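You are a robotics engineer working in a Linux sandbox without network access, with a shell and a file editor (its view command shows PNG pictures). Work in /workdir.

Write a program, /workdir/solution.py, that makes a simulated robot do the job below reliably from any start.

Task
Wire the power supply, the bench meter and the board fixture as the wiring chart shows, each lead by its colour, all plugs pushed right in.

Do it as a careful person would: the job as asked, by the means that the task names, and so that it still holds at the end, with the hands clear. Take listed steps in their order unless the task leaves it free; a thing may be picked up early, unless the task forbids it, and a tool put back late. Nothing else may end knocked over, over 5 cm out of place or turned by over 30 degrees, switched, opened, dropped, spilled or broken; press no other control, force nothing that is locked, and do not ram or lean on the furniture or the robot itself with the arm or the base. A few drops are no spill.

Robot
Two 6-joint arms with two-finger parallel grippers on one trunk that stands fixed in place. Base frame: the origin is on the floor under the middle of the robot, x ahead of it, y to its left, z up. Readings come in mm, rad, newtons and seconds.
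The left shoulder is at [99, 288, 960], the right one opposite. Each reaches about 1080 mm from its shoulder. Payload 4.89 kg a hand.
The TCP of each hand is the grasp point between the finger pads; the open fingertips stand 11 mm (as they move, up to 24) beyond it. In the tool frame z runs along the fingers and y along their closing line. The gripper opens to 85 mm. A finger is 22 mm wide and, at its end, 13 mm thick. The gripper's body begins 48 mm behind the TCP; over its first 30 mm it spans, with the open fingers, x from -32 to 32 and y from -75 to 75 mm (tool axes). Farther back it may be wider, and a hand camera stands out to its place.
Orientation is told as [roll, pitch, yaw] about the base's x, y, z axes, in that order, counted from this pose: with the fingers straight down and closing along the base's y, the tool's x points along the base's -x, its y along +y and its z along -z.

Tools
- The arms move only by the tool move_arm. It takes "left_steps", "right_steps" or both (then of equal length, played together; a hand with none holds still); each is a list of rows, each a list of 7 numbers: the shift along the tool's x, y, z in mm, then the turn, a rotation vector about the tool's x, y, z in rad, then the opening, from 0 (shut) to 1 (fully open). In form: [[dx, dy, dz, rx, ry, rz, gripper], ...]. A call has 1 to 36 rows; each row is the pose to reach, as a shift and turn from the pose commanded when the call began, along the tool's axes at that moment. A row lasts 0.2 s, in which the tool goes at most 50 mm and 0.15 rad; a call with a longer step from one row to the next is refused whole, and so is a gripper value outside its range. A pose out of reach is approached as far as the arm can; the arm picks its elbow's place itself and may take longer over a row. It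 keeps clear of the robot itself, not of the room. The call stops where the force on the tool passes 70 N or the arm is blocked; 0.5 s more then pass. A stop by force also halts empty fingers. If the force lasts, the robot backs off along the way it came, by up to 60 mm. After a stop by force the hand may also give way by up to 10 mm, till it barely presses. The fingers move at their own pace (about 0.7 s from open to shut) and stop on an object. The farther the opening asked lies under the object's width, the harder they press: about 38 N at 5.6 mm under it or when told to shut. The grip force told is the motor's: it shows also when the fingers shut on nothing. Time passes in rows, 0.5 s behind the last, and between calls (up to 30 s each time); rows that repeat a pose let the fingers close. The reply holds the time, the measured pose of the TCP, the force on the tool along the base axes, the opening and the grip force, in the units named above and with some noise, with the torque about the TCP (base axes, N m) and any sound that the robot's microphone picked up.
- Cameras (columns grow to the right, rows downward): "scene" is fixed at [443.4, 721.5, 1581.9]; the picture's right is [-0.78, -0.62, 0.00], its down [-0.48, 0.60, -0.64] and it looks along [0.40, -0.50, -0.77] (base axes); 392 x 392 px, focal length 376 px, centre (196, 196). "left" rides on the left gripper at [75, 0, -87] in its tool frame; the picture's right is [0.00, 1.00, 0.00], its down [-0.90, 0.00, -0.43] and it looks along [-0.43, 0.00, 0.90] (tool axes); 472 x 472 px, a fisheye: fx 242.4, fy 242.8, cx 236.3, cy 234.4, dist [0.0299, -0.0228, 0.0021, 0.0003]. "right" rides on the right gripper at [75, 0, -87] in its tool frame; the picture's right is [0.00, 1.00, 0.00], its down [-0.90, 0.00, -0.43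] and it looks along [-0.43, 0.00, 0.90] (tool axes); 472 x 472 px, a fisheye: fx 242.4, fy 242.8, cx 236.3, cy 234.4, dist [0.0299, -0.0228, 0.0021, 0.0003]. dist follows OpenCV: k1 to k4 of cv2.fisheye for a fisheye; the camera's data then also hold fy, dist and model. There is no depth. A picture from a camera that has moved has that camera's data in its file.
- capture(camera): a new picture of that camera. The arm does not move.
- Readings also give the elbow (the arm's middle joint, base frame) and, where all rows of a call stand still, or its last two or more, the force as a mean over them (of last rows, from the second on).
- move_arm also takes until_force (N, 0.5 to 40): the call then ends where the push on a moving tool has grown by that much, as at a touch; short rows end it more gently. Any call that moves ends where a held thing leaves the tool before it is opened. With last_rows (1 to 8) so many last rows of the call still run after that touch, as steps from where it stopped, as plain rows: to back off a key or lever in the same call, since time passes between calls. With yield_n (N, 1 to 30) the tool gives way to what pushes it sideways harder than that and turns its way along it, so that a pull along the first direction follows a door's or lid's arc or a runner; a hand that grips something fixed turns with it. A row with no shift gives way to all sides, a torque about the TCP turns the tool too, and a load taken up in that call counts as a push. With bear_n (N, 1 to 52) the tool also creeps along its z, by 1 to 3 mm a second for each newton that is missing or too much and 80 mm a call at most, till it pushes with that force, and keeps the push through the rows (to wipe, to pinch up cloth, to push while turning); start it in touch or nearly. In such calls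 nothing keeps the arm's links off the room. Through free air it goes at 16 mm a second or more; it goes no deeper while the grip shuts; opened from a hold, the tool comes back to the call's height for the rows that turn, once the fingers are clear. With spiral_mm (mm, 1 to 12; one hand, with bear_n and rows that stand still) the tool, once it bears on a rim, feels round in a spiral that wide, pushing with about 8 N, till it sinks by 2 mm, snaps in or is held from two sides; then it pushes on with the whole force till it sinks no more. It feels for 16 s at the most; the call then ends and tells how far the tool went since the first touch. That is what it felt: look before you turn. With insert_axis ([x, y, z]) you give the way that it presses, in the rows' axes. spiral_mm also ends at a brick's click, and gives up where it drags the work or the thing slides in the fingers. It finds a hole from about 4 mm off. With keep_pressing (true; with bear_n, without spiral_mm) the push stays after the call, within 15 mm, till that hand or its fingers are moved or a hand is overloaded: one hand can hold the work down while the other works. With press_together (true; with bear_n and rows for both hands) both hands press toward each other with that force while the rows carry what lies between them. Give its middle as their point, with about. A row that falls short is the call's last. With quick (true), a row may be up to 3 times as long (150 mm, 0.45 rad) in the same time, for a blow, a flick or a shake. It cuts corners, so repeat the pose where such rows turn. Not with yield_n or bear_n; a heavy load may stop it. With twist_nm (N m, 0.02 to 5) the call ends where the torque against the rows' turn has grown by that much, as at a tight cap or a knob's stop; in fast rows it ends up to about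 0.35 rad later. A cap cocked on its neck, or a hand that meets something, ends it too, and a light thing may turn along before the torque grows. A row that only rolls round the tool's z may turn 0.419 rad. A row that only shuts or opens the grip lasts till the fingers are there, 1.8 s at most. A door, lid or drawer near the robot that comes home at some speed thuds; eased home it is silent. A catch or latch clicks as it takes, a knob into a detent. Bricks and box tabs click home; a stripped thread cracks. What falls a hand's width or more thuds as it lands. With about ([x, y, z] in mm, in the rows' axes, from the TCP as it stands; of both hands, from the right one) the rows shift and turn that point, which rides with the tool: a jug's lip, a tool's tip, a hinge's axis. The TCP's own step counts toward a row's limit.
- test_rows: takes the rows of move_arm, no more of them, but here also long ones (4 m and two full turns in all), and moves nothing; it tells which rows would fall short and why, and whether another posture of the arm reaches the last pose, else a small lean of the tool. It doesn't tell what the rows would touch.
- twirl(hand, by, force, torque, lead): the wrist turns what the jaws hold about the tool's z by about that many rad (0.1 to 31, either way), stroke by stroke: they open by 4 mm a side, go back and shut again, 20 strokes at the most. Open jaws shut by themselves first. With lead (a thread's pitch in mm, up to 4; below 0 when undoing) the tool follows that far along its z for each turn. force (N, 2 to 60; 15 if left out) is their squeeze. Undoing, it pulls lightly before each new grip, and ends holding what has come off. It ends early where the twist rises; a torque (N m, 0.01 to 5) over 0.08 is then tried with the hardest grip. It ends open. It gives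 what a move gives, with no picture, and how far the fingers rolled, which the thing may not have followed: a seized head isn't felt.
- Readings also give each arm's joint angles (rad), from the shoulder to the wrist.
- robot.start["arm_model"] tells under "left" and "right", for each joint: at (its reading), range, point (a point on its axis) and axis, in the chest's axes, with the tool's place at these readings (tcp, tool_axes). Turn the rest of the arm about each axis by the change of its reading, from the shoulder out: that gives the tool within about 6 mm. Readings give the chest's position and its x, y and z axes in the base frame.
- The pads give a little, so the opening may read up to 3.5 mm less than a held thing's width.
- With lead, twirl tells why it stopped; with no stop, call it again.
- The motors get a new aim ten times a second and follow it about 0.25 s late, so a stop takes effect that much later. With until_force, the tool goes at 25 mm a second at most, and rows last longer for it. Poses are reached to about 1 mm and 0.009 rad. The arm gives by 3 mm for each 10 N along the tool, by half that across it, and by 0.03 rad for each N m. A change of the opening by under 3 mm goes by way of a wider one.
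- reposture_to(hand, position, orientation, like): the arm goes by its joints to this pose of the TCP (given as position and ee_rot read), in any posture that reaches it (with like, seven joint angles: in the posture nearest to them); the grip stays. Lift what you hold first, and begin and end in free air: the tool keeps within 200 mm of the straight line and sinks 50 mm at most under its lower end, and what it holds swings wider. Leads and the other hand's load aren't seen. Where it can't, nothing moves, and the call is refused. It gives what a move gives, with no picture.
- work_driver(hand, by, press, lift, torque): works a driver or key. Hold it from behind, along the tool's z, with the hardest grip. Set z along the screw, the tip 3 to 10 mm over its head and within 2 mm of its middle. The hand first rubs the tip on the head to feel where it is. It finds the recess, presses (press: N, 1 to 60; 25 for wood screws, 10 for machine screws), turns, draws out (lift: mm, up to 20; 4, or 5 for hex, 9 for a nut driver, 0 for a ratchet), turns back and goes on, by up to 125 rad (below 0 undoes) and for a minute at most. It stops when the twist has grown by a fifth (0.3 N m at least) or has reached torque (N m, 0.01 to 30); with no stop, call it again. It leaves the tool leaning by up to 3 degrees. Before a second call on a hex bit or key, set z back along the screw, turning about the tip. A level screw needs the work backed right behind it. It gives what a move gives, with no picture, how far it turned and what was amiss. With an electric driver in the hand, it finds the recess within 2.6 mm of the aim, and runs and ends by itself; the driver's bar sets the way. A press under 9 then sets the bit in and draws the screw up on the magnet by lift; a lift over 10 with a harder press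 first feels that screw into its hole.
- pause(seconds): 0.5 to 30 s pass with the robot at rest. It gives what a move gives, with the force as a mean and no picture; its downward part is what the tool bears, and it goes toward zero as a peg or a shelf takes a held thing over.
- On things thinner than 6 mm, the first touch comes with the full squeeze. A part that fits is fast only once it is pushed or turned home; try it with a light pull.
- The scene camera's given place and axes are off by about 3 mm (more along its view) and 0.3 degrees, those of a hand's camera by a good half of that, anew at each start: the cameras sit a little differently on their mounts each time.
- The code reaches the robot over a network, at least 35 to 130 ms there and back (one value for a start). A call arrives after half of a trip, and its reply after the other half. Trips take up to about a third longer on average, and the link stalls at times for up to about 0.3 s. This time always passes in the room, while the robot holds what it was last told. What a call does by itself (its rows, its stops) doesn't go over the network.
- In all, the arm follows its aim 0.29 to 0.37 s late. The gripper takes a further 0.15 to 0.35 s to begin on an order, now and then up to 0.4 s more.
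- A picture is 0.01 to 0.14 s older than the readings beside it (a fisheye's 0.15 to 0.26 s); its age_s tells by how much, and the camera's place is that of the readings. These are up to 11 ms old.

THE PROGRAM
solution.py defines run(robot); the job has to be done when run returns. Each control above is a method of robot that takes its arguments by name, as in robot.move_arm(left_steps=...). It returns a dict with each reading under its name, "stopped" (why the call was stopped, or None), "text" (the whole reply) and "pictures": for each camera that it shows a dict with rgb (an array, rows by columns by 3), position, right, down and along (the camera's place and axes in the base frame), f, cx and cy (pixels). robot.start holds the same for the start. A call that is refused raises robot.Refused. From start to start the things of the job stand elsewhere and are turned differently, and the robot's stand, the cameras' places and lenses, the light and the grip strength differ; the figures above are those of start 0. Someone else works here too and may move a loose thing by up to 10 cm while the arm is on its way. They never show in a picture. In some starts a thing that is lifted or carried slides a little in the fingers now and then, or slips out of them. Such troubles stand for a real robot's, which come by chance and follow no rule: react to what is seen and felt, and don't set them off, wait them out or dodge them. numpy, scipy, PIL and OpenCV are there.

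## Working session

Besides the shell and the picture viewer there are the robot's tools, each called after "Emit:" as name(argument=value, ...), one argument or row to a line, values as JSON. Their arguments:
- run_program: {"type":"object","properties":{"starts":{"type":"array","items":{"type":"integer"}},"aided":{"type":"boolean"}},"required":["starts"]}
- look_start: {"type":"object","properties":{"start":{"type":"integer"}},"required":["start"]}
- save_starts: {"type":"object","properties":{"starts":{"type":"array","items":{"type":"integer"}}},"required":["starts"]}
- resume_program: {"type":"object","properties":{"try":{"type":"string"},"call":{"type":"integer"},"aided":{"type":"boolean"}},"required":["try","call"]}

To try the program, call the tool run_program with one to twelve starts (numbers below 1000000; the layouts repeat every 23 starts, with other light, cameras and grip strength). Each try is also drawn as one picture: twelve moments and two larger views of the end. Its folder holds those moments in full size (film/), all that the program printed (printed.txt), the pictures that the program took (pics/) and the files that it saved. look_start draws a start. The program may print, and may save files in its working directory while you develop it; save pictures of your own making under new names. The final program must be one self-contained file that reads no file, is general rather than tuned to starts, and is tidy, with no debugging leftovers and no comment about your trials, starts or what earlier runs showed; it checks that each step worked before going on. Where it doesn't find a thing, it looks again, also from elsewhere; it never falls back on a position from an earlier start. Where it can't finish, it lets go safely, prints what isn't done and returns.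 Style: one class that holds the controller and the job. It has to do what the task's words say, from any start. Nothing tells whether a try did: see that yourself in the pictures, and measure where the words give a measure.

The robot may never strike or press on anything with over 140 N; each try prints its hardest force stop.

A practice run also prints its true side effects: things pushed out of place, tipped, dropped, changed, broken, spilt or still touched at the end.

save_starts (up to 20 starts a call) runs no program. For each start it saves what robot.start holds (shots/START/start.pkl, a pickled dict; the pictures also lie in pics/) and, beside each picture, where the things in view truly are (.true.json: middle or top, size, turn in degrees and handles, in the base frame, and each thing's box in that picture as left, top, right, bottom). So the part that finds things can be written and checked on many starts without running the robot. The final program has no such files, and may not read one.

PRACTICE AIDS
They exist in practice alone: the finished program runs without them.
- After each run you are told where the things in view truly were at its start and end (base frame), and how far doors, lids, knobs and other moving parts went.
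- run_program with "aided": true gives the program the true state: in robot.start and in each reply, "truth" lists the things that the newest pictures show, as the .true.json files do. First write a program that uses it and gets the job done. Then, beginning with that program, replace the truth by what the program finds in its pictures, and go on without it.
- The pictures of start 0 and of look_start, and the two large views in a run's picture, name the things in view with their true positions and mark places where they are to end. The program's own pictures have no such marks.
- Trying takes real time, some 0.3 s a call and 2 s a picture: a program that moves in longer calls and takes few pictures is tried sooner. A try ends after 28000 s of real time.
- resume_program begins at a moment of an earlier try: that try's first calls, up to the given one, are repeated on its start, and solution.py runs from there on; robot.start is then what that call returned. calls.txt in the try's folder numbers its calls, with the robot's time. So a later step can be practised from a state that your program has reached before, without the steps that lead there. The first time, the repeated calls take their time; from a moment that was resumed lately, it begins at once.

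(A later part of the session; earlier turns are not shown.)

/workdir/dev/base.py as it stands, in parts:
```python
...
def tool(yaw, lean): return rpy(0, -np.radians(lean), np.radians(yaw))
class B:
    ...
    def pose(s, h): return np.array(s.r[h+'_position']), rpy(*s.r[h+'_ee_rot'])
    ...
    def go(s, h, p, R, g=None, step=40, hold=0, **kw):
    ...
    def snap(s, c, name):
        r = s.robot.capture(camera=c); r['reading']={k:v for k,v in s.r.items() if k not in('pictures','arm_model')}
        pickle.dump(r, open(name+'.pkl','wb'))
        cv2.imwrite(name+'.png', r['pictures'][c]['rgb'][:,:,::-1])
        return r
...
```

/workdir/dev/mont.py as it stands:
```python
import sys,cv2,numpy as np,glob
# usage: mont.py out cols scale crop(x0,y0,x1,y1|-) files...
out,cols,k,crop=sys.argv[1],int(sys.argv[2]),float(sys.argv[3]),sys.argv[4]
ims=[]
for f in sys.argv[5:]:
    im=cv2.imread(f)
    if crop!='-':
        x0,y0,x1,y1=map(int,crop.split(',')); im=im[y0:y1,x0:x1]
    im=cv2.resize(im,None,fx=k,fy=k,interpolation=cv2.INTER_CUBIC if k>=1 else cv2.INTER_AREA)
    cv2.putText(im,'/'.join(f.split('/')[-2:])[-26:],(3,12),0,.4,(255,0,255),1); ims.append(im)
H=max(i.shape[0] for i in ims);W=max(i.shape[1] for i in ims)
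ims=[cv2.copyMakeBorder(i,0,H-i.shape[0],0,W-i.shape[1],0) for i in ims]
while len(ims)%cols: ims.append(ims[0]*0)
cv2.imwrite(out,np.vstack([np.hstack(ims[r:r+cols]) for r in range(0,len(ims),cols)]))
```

View /workdir/m1.png

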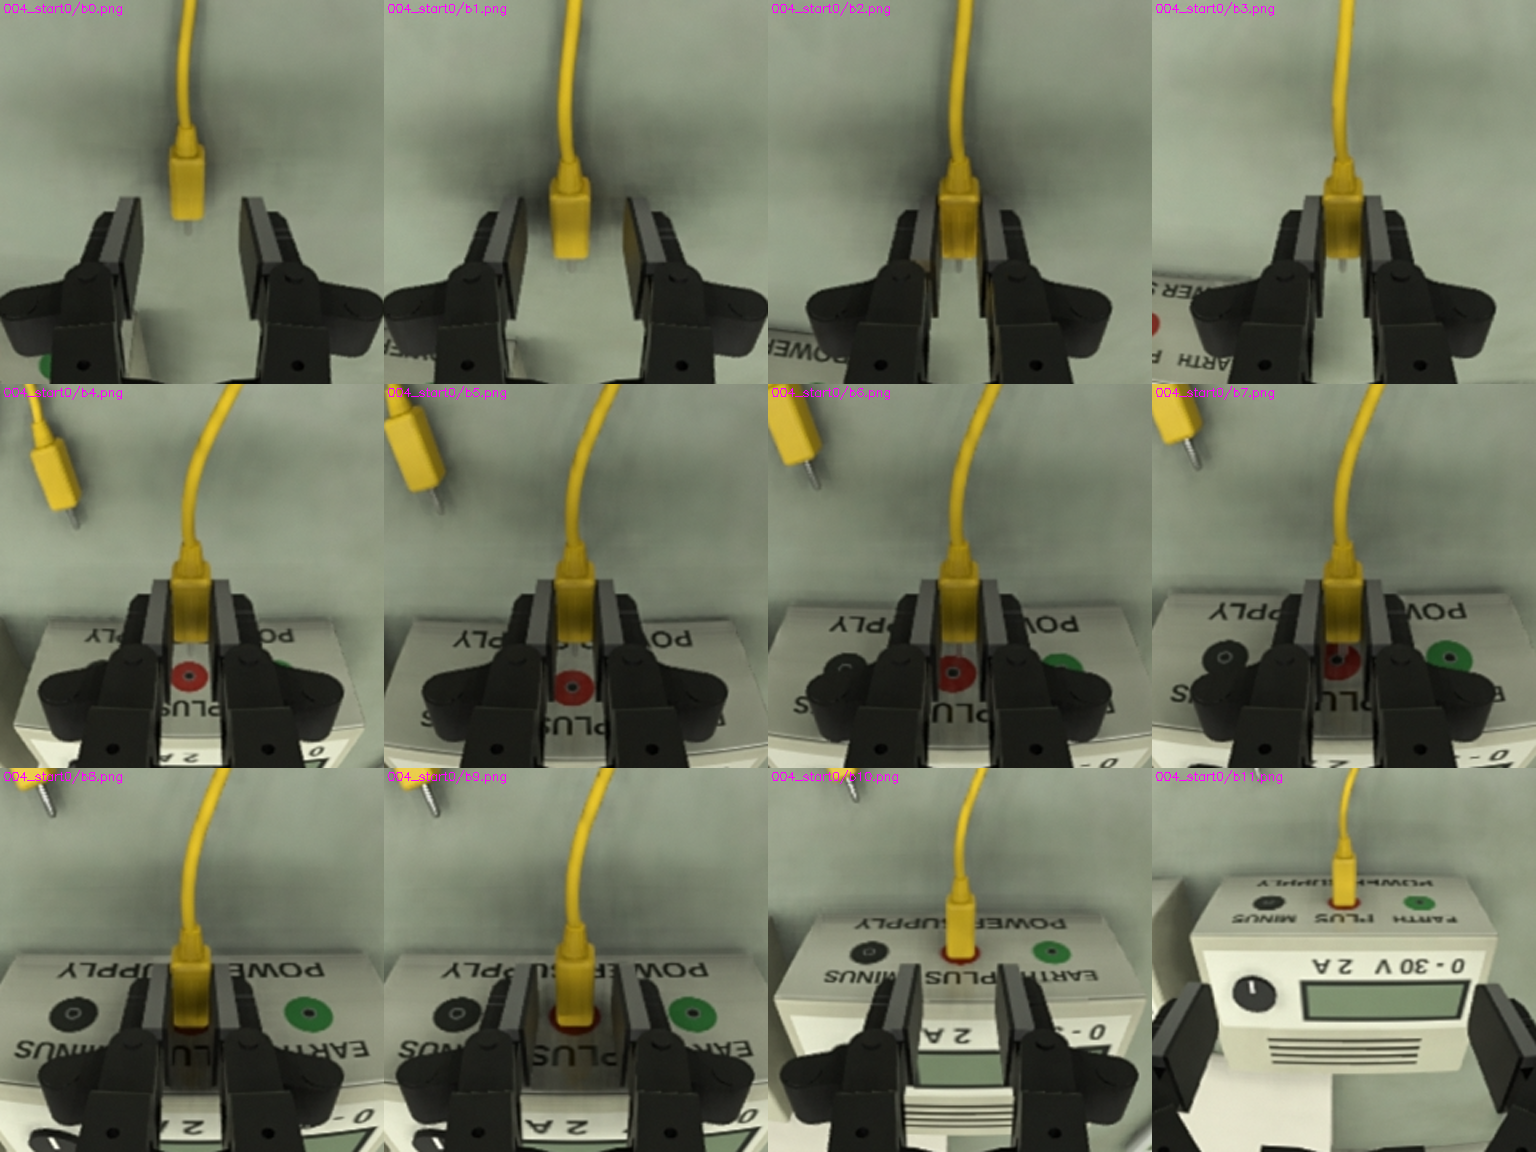

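```bash
cd /workdir; d=$(ls -d runs/* | tail -1); sed -n 32,37p $d/printed.txt | cut -c1-420; python3 dev/mont.py m1.png 4 3.5 181,205,291,345 $d/b{1,2,3,5,6,7,8,9}.png
```

```text
  pause left [853.8 443.3 799.1] err [0. 0. 0.] [ 0.002 -0.002 -0.002] F [-1.7, -0.5, -0.3] gap 12.6 37.9 None clk 31.1
     T {'name': 'yellow test plug', 'centre': [858.0, 442.0, 778.0], 'size': [13.0, 13.0, 54.0], 'yaw': -90.0, 'tilt': 89, 'foot_top_z': [771.0, 784.0]}
     T {'name': 'yellow test plug', 'centre': [793.0, 382.0, 746.0], 'size': [13.0, 13.0, 54.0], 'yaw': -77.0, 'tilt': 90, 'foot_top_z': [740.0, 753.0]}
go left [853.8 443.3 799.1] err [14.5 -3.9  5. ] [ 0.002  0.028 -0.002] F [-2.7, -0.2, 3.3] gap 12.6 37.9 stopped in row 3 (left hand): it sank and bears again, or is held from two sides; the commanded pose is now the measured one clk 37.7
     ['the left tool went since the first touch: [14.0, -2.5, 3.3]', 'heard: snap', 'stopped in row 3 (left hand): it sank and bears again, or is held from two sides; the commanded pose is now the measured one']
  pause left [868.3 439.4 804.1] err [0.  0.1 0. ] [ 0.     0.03  -0.004] F [-4.5, -2.1, 2.6] gap 12.6 37.6 None clk 38.8
```

View /workdir/m1.png

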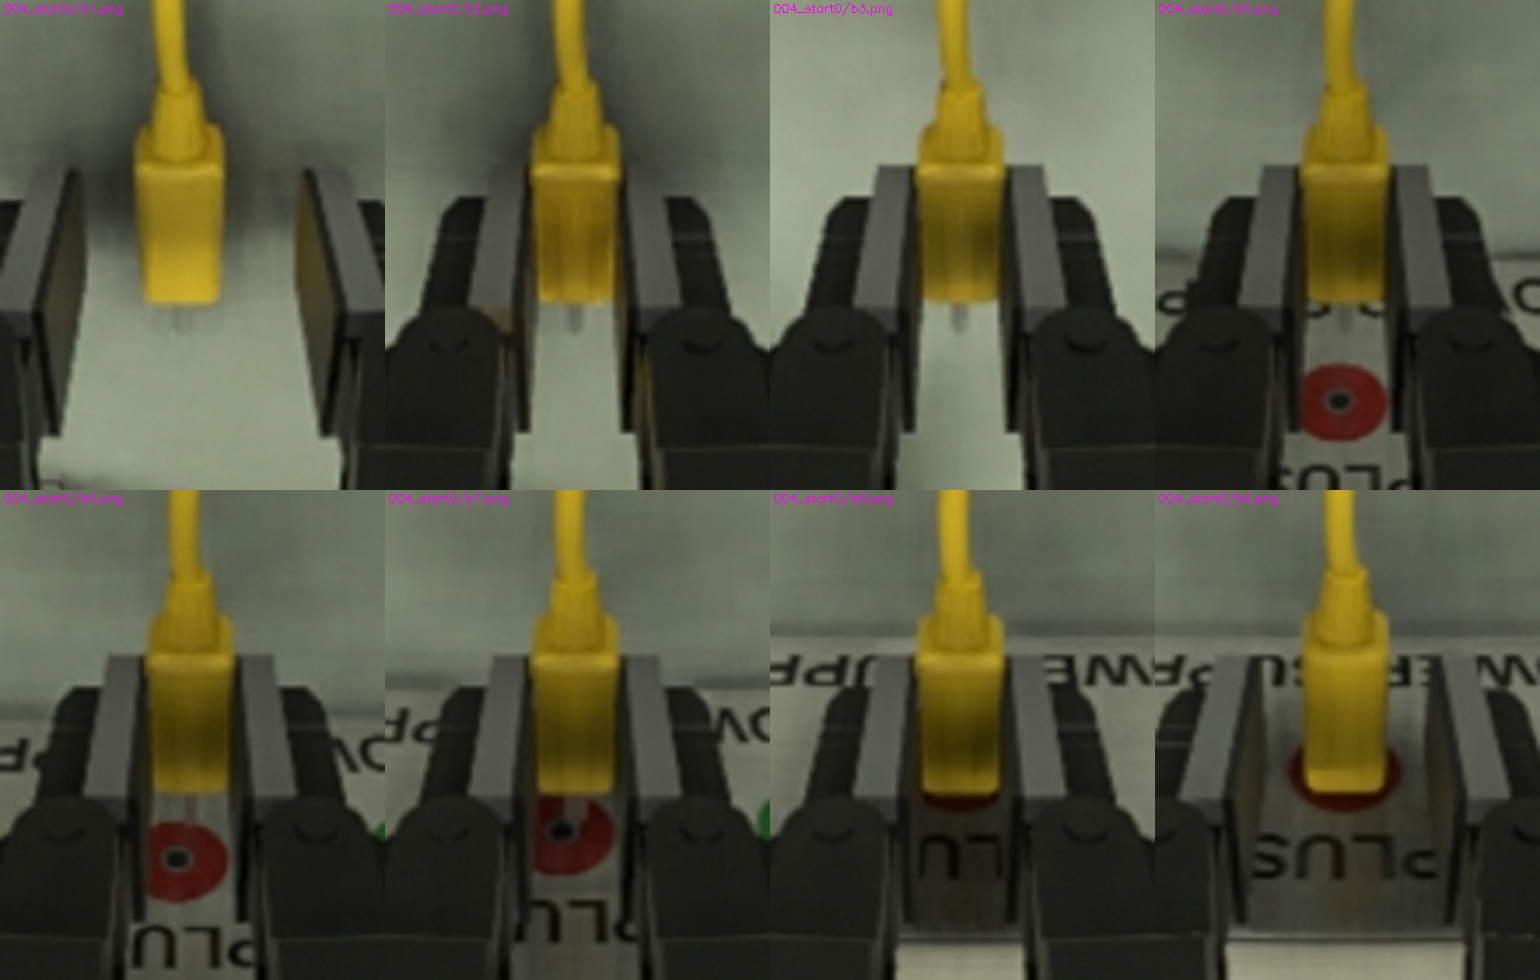

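View /workdir/runs/004_start0/film.png

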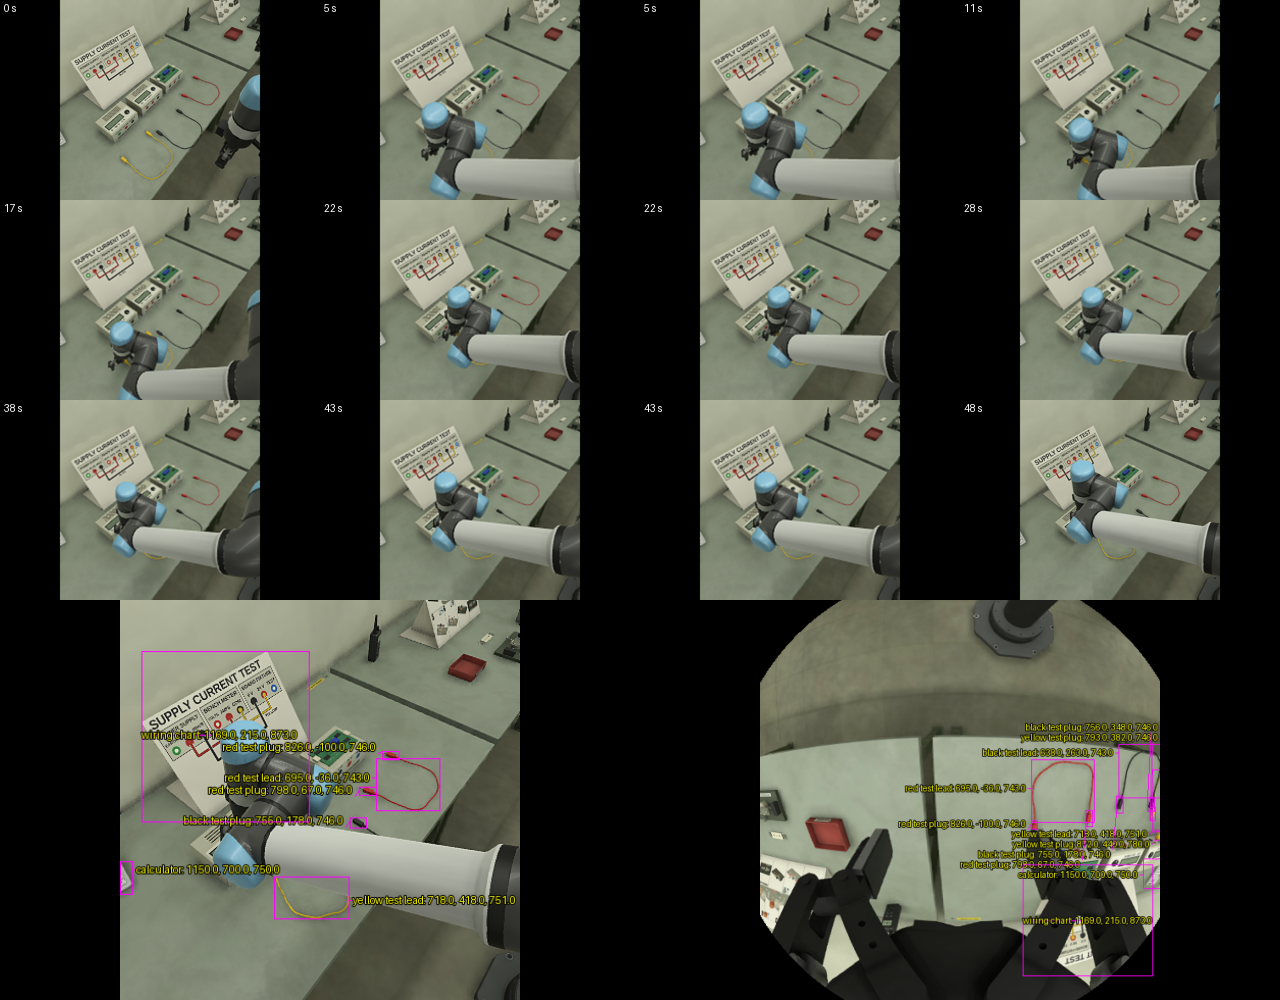

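```bash
cd /workdir; cat dev/base.py > solution.py; cat >> solution.py <<'EOF'
def run(robot):
    b = B(robot); L='left'; Rr='right'
    b.show=lambda *a: None
    def view(h,p,yaw,lean,name):
        b.go(h,p,tool(yaw,lean),hold=1); time.sleep(.4); b.snap(h,name)
        e=np.linalg.norm(b.pose(h)[0]-p)
        if e>4: print(name,'short',e)
    b.go(Rr,[520,-520,1080],tool(0,0))
    view(L,[760,270,1000],0,10,'l0')
    view(L,[800,120,1000],0,55,'l1')
    view(L,[800,330,880],0,25,'l2')
    view(L,[800,130,880],0,25,'l3')
    view(L,[800,230,900],-35,15,'l4')
    b.go(L,[520,520,1080],tool(0,0))
    view(Rr,[760,-130,1000],0,10,'r0')
    view(Rr,[800,-50,880],0,25,'r1')
    b.snap('scene','s0')
EOF
```

```text
(no output)
```

Emit:
run_program(
  starts=[23,24,25,26,27,28,29,30,31,32,33,34],
  aided=true,
)

```text
start 23: the program ran to its end; ended at 26 s after 17 calls; force stops 0; side effects: none; picture: runs/005_start23/film.png
truly, at the start (base frame, mm): yellow test lead middle [675.0, 468.0, 743.0]; yellow test plug middle [793.0, 554.0, 746.0], turned -90.0 degrees; yellow test plug middle [794.0, 384.0, 746.0], turned -90.0 degrees; black test lead middle [638.0, 263.0, 743.0]; black test plug middle [756.0, 348.0, 746.0], turned -90.0 degrees; black test plug middle [755.0, 178.0, 746.0], turned -90.0 degrees; red test lead middle [695.0, -36.0, 743.0]; red test plug middle [798.0, 67.0, 746.0], turned -81.0 degrees; red test plug middle [826.0, -100.0, 746.0], turned -81.0 degrees
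truly, at the end (base frame, mm): yellow test lead middle [675.0, 468.0, 743.0]; yellow test plug middle [793.0, 554.0, 746.0], turned -90.0 degrees; yellow test plug middle [794.0, 384.0, 746.0], turned -90.0 degrees; black test lead middle [638.0, 263.0, 743.0]; black test plug middle [756.0, 348.0, 746.0], turned -90.0 degrees; black test plug middle [755.0, 178.0, 746.0], turned -90.0 degrees; red test lead middle [695.0, -36.0, 743.0]; red test plug middle [798.0, 67.0, 746.0], turned -81.0 degrees; red test plug middle [826.0, -100.0, 746.0], turned -81.0 degrees

start 24: the program ran to its end; ended at 26 s after 17 calls; force stops 0; side effects: none; picture: runs/005_start24/film.png
truly, at the start (base frame, mm): yellow test lead middle [754.0, 372.0, 743.0]; yellow test plug middle [898.0, 385.0, 746.0], turned -121.0 degrees; yellow test plug middle [812.0, 239.0, 746.0], turned -121.0 degrees; black test lead middle [641.0, -20.0, 743.0]; black test plug middle [785.0, -6.0, 746.0], turned -120.0 degrees; black test plug middle [700.0, -153.0, 746.0], turned -120.0 degrees; red test lead middle [704.0, -309.0, 743.0]; red test plug middle [775.0, -182.0, 746.0], turned -65.0 degrees; red test plug middle [847.0, -336.0, 746.0], turned -65.0 degrees
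truly, at the end (base frame, mm): yellow test lead middle [754.0, 372.0, 743.0]; yellow test plug middle [898.0, 385.0, 746.0], turned -121.0 degrees; yellow test plug middle [812.0, 239.0, 746.0], turned -121.0 degrees; black test lead middle [641.0, -20.0, 743.0]; black test plug middle [785.0, -6.0, 746.0], turned -120.0 degrees; black test plug middle [700.0, -153.0, 746.0], turned -120.0 degrees; red test lead middle [704.0, -309.0, 743.0]; red test plug middle [775.0, -182.0, 746.0], turned -65.0 degrees; red test plug middle [847.0, -336.0, 746.0], turned -65.0 degrees; wiring chart middle [1163.0, 111.0, 873.0], turned -94.0 degrees

start 25: the program ran to its end; ended at 26 s after 17 calls; force stops 0; side effects: none; picture: runs/005_start25/film.png
truly, at the start (base frame, mm): yellow test lead middle [737.0, 454.0, 743.0]; yellow test plug middle [870.0, 514.0, 746.0], turned -101.0 degrees; yellow test plug middle [836.0, 347.0, 746.0], turned -101.0 degrees; black test lead middle [613.0, 65.0, 742.0]; black test plug middle [682.0, 193.0, 746.0], turned -64.0 degrees; black test plug middle [756.0, 40.0, 746.0], turned -64.0 degrees; red test lead middle [728.0, -143.0, 743.0]; red test plug middle [812.0, -25.0, 746.0], turned -71.0 degrees; red test plug middle [867.0, -186.0, 746.0], turned -71.0 degrees
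truly, at the end (base frame, mm): yellow test lead middle [737.0, 454.0, 743.0]; yellow test plug middle [870.0, 514.0, 746.0], turned -101.0 degrees; yellow test plug middle [836.0, 347.0, 746.0], turned -101.0 degrees; black test lead middle [613.0, 65.0, 742.0]; black test plug middle [682.0, 193.0, 746.0], turned -64.0 degrees; black test plug middle [756.0, 40.0, 746.0], turned -64.0 degrees; red test lead middle [728.0, -143.0, 743.0]; red test plug middle [812.0, -25.0, 746.0], turned -71.0 degrees; red test plug middle [867.0, -186.0, 746.0], turned -71.0 degrees; wiring chart middle [1167.0, 130.0, 873.0], turned -88.0 degrees
l1 short 4.941659640242339
l3 short 5.523585791856545

start 26: the program ran to its end; ended at 25 s after 17 calls; force stops 0; side effects: none; picture: runs/005_start26/film.png
truly, at the start (base frame, mm): yellow test lead middle [686.0, 540.0, 743.0]; yellow test plug middle [830.0, 554.0, 746.0], turned -120.0 degrees; yellow test plug middle [745.0, 407.0, 747.0], turned -121.0 degrees; black test lead middle [705.0, 365.0, 743.0]; black test plug middle [850.0, 359.0, 746.0], turned -128.0 degrees; black test plug middle [745.0, 226.0, 746.0], turned -128.0 degrees; red test lead middle [687.0, 28.0, 743.0]; red test plug middle [809.0, 107.0, 746.0], turned -93.0 degrees; red test plug middle [801.0, -63.0, 746.0], turned -93.0 degrees
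truly, at the end (base frame, mm): yellow test lead middle [686.0, 540.0, 743.0]; yellow test plug middle [830.0, 554.0, 746.0], turned -120.0 degrees; yellow test plug middle [745.0, 407.0, 747.0], turned -121.0 degrees; black test lead middle [705.0, 365.0, 743.0]; black test plug middle [850.0, 359.0, 746.0], turned -128.0 degrees; black test plug middle [745.0, 226.0, 746.0], turned -128.0 degrees; red test lead middle [687.0, 28.0, 743.0]; red test plug middle [809.0, 107.0, 746.0], turned -93.0 degrees; red test plug middle [801.0, -63.0, 746.0], turned -93.0 degrees; wiring chart middle [1146.0, 138.0, 873.0], turned -89.0 degrees

start 27: the program ran to its end; ended at 25 s after 17 calls; force stops 0; side effects: none; picture: runs/005_start27/film.png
truly, at the start (base frame, mm): yellow test lead middle [681.0, 327.0, 743.0]; yellow test plug middle [825.0, 336.0, 746.0], turned -122.0 degrees; yellow test plug middle [736.0, 192.0, 747.0], turned -123.0 degrees; black test lead middle [693.0, 150.0, 743.0]; black test plug middle [798.0, 250.0, 746.0], turned -82.0 degrees; black test plug middle [821.0, 81.0, 746.0], turned -82.0 degrees; red test lead middle [753.0, -267.0, 743.0]; red test plug middle [803.0, -130.0, 746.0], turned -56.0 degrees; red test plug middle [898.0, -271.0, 746.0], turned -56.0 degrees
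truly, at the end (base frame, mm): yellow test lead middle [681.0, 327.0, 743.0]; yellow test plug middle [825.0, 336.0, 746.0], turned -122.0 degrees; yellow test plug middle [736.0, 192.0, 747.0], turned -123.0 degrees; black test lead middle [693.0, 150.0, 743.0]; black test plug middle [798.0, 250.0, 746.0], turned -82.0 degrees; black test plug middle [821.0, 81.0, 746.0], turned -82.0 degrees; red test lead middle [753.0, -267.0, 743.0]; red test plug middle [803.0, -130.0, 746.0], turned -56.0 degrees; red test plug middle [898.0, -271.0, 746.0], turned -56.0 degrees; wiring chart middle [1158.0, 206.0, 873.0], turned -85.0 degrees
l2 short 4.553020975132858
l3 short 7.758221445666489
l4 short 4.364630568559055

start 28: the program ran to its end; ended at 25 s after 17 calls; force stops 0; side effects: none; picture: runs/005_start28/film.png
truly, at the start (base frame, mm): yellow test lead middle [662.0, 342.0, 743.0]; yellow test plug middle [764.0, 446.0, 746.0], turned -80.0 degrees; yellow test plug middle [792.0, 278.0, 746.0], turned -80.0 degrees; black test lead middle [680.0, 34.0, 743.0]; black test plug middle [779.0, 140.0, 746.0], turned -79.0 degrees; black test plug middle [812.0, -26.0, 746.0], turned -79.0 degrees; red test lead middle [670.0, -236.0, 743.0]; red test plug middle [761.0, -122.0, 746.0], turned -75.0 degrees; red test plug middle [806.0, -286.0, 746.0], turned -75.0 degrees
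truly, at the end (base frame, mm): yellow test lead middle [662.0, 342.0, 743.0]; yellow test plug middle [764.0, 446.0, 746.0], turned -80.0 degrees; yellow test plug middle [792.0, 278.0, 746.0], turned -80.0 degrees; black test lead middle [680.0, 34.0, 743.0]; black test plug middle [779.0, 140.0, 746.0], turned -79.0 degrees; black test plug middle [812.0, -26.0, 746.0], turned -79.0 degrees; red test lead middle [670.0, -236.0, 743.0]; red test plug middle [761.0, -122.0, 746.0], turned -75.0 degrees; red test plug middle [806.0, -286.0, 746.0], turned -75.0 degrees; wiring chart middle [1164.0, 113.0, 873.0], turned -91.0 degrees

start 29: the program ran to its end; ended at 26 s after 17 calls; force stops 0; side effects: none; picture: runs/005_start29/film.png
truly, at the start (base frame, mm): yellow test lead middle [677.0, 397.0, 743.0]; yellow test plug middle [821.0, 418.0, 746.0], turned -118.0 degrees; yellow test plug middle [742.0, 267.0, 746.0], turned -118.0 degrees; black test lead middle [713.0, 118.0, 743.0]; black test plug middle [841.0, 186.0, 746.0], turned -98.0 degrees; black test plug middle [817.0, 17.0, 746.0], turned -98.0 degrees; red test lead middle [653.0, -174.0, 743.0]; red test plug middle [767.0, -84.0, 746.0], turned -87.0 degrees; red test plug middle [775.0, -254.0, 746.0], turned -87.0 degrees
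truly, at the end (base frame, mm): yellow test lead middle [677.0, 397.0, 743.0]; yellow test plug middle [821.0, 418.0, 746.0], turned -118.0 degrees; yellow test plug middle [742.0, 267.0, 746.0], turned -118.0 degrees; black test lead middle [713.0, 118.0, 743.0]; black test plug middle [841.0, 186.0, 746.0], turned -98.0 degrees; black test plug middle [817.0, 17.0, 746.0], turned -98.0 degrees; red test lead middle [653.0, -174.0, 743.0]; red test plug middle [767.0, -84.0, 746.0], turned -87.0 degrees; red test plug middle [775.0, -254.0, 746.0], turned -87.0 degrees; wiring chart middle [1156.0, 126.0, 873.0], turned -87.0 degrees

start 30: the program ran to its end; ended at 26 s after 17 calls; force stops 0; side effects: none; picture: runs/005_start30/film.png
truly, at the start (base frame, mm): yellow test lead middle [691.0, 204.0, 743.0]; yellow test plug middle [730.0, 344.0, 746.0], turned -52.0 degrees; yellow test plug middle [836.0, 211.0, 746.0], turned -52.0 degrees; black test lead middle [634.0, -14.0, 742.0]; black test plug middle [714.0, 108.0, 746.0], turned -69.0 degrees; black test plug middle [774.0, -51.0, 746.0], turned -69.0 degrees; red test lead middle [668.0, -208.0, 743.0]; red test plug middle [809.0, -173.0, 746.0], turned -112.0 degrees; red test plug middle [746.0, -331.0, 746.0], turned -112.0 degrees
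truly, at the end (base frame, mm): yellow test lead middle [691.0, 204.0, 743.0]; yellow test plug middle [730.0, 344.0, 746.0], turned -52.0 degrees; yellow test plug middle [836.0, 211.0, 746.0], turned -52.0 degrees; black test lead middle [634.0, -14.0, 742.0]; black test plug middle [714.0, 108.0, 746.0], turned -69.0 degrees; black test plug middle [774.0, -51.0, 746.0], turned -69.0 degrees; red test lead middle [668.0, -208.0, 743.0]; red test plug middle [809.0, -173.0, 746.0], turned -112.0 degrees; red test plug middle [746.0, -331.0, 746.0], turned -112.0 degrees; wiring chart middle [1171.0, -9.0, 873.0], turned -88.0 degrees

start 31: the program ran to its end; ended at 26 s after 17 calls; force stops 0; side effects: none; picture: runs/005_start31/film.png
truly, at the start (base frame, mm): yellow test lead middle [685.0, 483.0, 743.0]; yellow test plug middle [828.0, 509.0, 746.0], turned -115.0 degrees; yellow test plug middle [755.0, 356.0, 746.0], turned -115.0 degrees; black test lead middle [671.0, 159.0, 743.0]; black test plug middle [726.0, 293.0, 746.0], turned -58.0 degrees; black test plug middle [815.0, 149.0, 746.0], turned -58.0 degrees; red test lead middle [670.0, -31.0, 743.0]; red test plug middle [786.0, 57.0, 746.0], turned -88.0 degrees; red test plug middle [790.0, -113.0, 746.0], turned -88.0 degrees
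truly, at the end (base frame, mm): yellow test lead middle [685.0, 483.0, 743.0]; yellow test plug middle [828.0, 509.0, 746.0], turned -115.0 degrees; yellow test plug middle [755.0, 356.0, 746.0], turned -115.0 degrees; black test lead middle [671.0, 159.0, 743.0]; black test plug middle [726.0, 293.0, 746.0], turned -58.0 degrees; black test plug middle [815.0, 149.0, 746.0], turned -58.0 degrees; red test lead middle [670.0, -31.0, 743.0]; red test plug middle [786.0, 57.0, 746.0], turned -88.0 degrees; red test plug middle [790.0, -113.0, 746.0], turned -88.0 degrees; wiring chart middle [1147.0, 114.0, 873.0], turned -88.0 degrees

start 32: the program ran to its end; ended at 24 s after 17 calls; force stops 0; side effects: none; picture: runs/005_start32/film.png
truly, at the start (base frame, mm): yellow test lead middle [642.0, 195.0, 743.0]; yellow test plug middle [694.0, 331.0, 746.0], turned -57.0 degrees; yellow test plug middle [787.0, 188.0, 746.0], turned -57.0 degrees; black test lead middle [697.0, 8.0, 743.0]; black test plug middle [799.0, 105.0, 746.0], turned -79.0 degrees; black test plug middle [833.0, -61.0, 746.0], turned -79.0 degrees; red test lead middle [657.0, -219.0, 743.0]; red test plug middle [716.0, -86.0, 746.0], turned -60.0 degrees; red test plug middle [802.0, -232.0, 746.0], turned -60.0 degrees
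truly, at the end (base frame, mm): yellow test lead middle [642.0, 195.0, 743.0]; yellow test plug middle [694.0, 331.0, 746.0], turned -57.0 degrees; yellow test plug middle [787.0, 188.0, 746.0], turned -57.0 degrees; black test lead middle [697.0, 8.0, 743.0]; black test plug middle [799.0, 105.0, 746.0], turned -79.0 degrees; black test plug middle [833.0, -61.0, 746.0], turned -79.0 degrees; red test lead middle [657.0, -219.0, 743.0]; red test plug middle [716.0, -86.0, 746.0], turned -60.0 degrees; red test plug middle [802.0, -232.0, 746.0], turned -60.0 degrees; wiring chart middle [1171.0, 63.0, 873.0], turned -91.0 degrees
l4 short 4.679743582719051

start 33: the program ran to its end; ended at 26 s after 17 calls; force stops 0; side effects: none; picture: runs/005_start33/film.png
truly, at the start (base frame, mm): yellow test lead middle [653.0, 296.0, 743.0]; yellow test plug middle [787.0, 350.0, 746.0], turned -104.0 degrees; yellow test plug middle [747.0, 185.0, 746.0], turned -104.0 degrees; black test lead middle [595.0, -54.0, 740.0]; black test plug middle [714.0, 30.0, 746.0], turned -91.0 degrees; black test plug middle [711.0, -140.0, 746.0], turned -91.0 degrees; red test lead middle [704.0, -334.0, 743.0]; red test plug middle [757.0, -199.0, 746.0], turned -57.0 degrees; red test plug middle [849.0, -342.0, 746.0], turned -57.0 degrees
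truly, at the end (base frame, mm): yellow test lead middle [653.0, 296.0, 743.0]; yellow test plug middle [787.0, 350.0, 746.0], turned -104.0 degrees; yellow test plug middle [747.0, 185.0, 746.0], turned -104.0 degrees; black test lead middle [595.0, -54.0, 740.0]; black test plug middle [714.0, 30.0, 746.0], turned -91.0 degrees; black test plug middle [711.0, -140.0, 746.0], turned -91.0 degrees; red test lead middle [704.0, -334.0, 743.0]; red test plug middle [757.0, -199.0, 746.0], turned -57.0 degrees; red test plug middle [849.0, -342.0, 746.0], turned -57.0 degrees; wiring chart middle [1158.0, 1.0, 873.0], turned -86.0 degrees

start 34: the program ran to its end; ended at 25 s after 17 calls; force stops 0; side effects: none; picture: runs/005_start34/film.png
truly, at the start (base frame, mm): yellow test lead middle [685.0, 342.0, 743.0]; yellow test plug middle [766.0, 462.0, 746.0], turned -70.0 degrees; yellow test plug middle [825.0, 303.0, 746.0], turned -70.0 degrees; black test lead middle [624.0, 74.0, 742.0]; black test plug middle [685.0, 206.0, 746.0], turned -61.0 degrees; black test plug middle [768.0, 58.0, 746.0], turned -61.0 degrees; red test lead middle [725.0, -159.0, 743.0]; red test plug middle [816.0, -46.0, 746.0], turned -75.0 degrees; red test plug middle [862.0, -209.0, 746.0], turned -74.0 degrees
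truly, at the end (base frame, mm): yellow test lead middle [685.0, 342.0, 743.0]; yellow test plug middle [766.0, 462.0, 746.0], turned -70.0 degrees; yellow test plug middle [825.0, 303.0, 746.0], turned -70.0 degrees; black test lead middle [624.0, 74.0, 742.0]; black test plug middle [685.0, 206.0, 746.0], turned -61.0 degrees; black test plug middle [768.0, 58.0, 746.0], turned -61.0 degrees; red test lead middle [725.0, -159.0, 743.0]; red test plug middle [816.0, -46.0, 746.0], turned -75.0 degrees; red test plug middle [862.0, -209.0, 746.0], turned -74.0 degrees; wiring chart middle [1158.0, 44.0, 873.0], turned -87.0 degrees
```

```bash
cd /workdir; ls runs; python3 dev/mont.py m1.png 4 0.85 - runs/*start{23,24,27,34}/{l0,l1,l3}.png
```

```text
003_start0
004_start0
005_start23
005_start24
005_start25
005_start26
005_start27
005_start28
005_start29
005_start30
005_start31
005_start32
005_start33
005_start34
```

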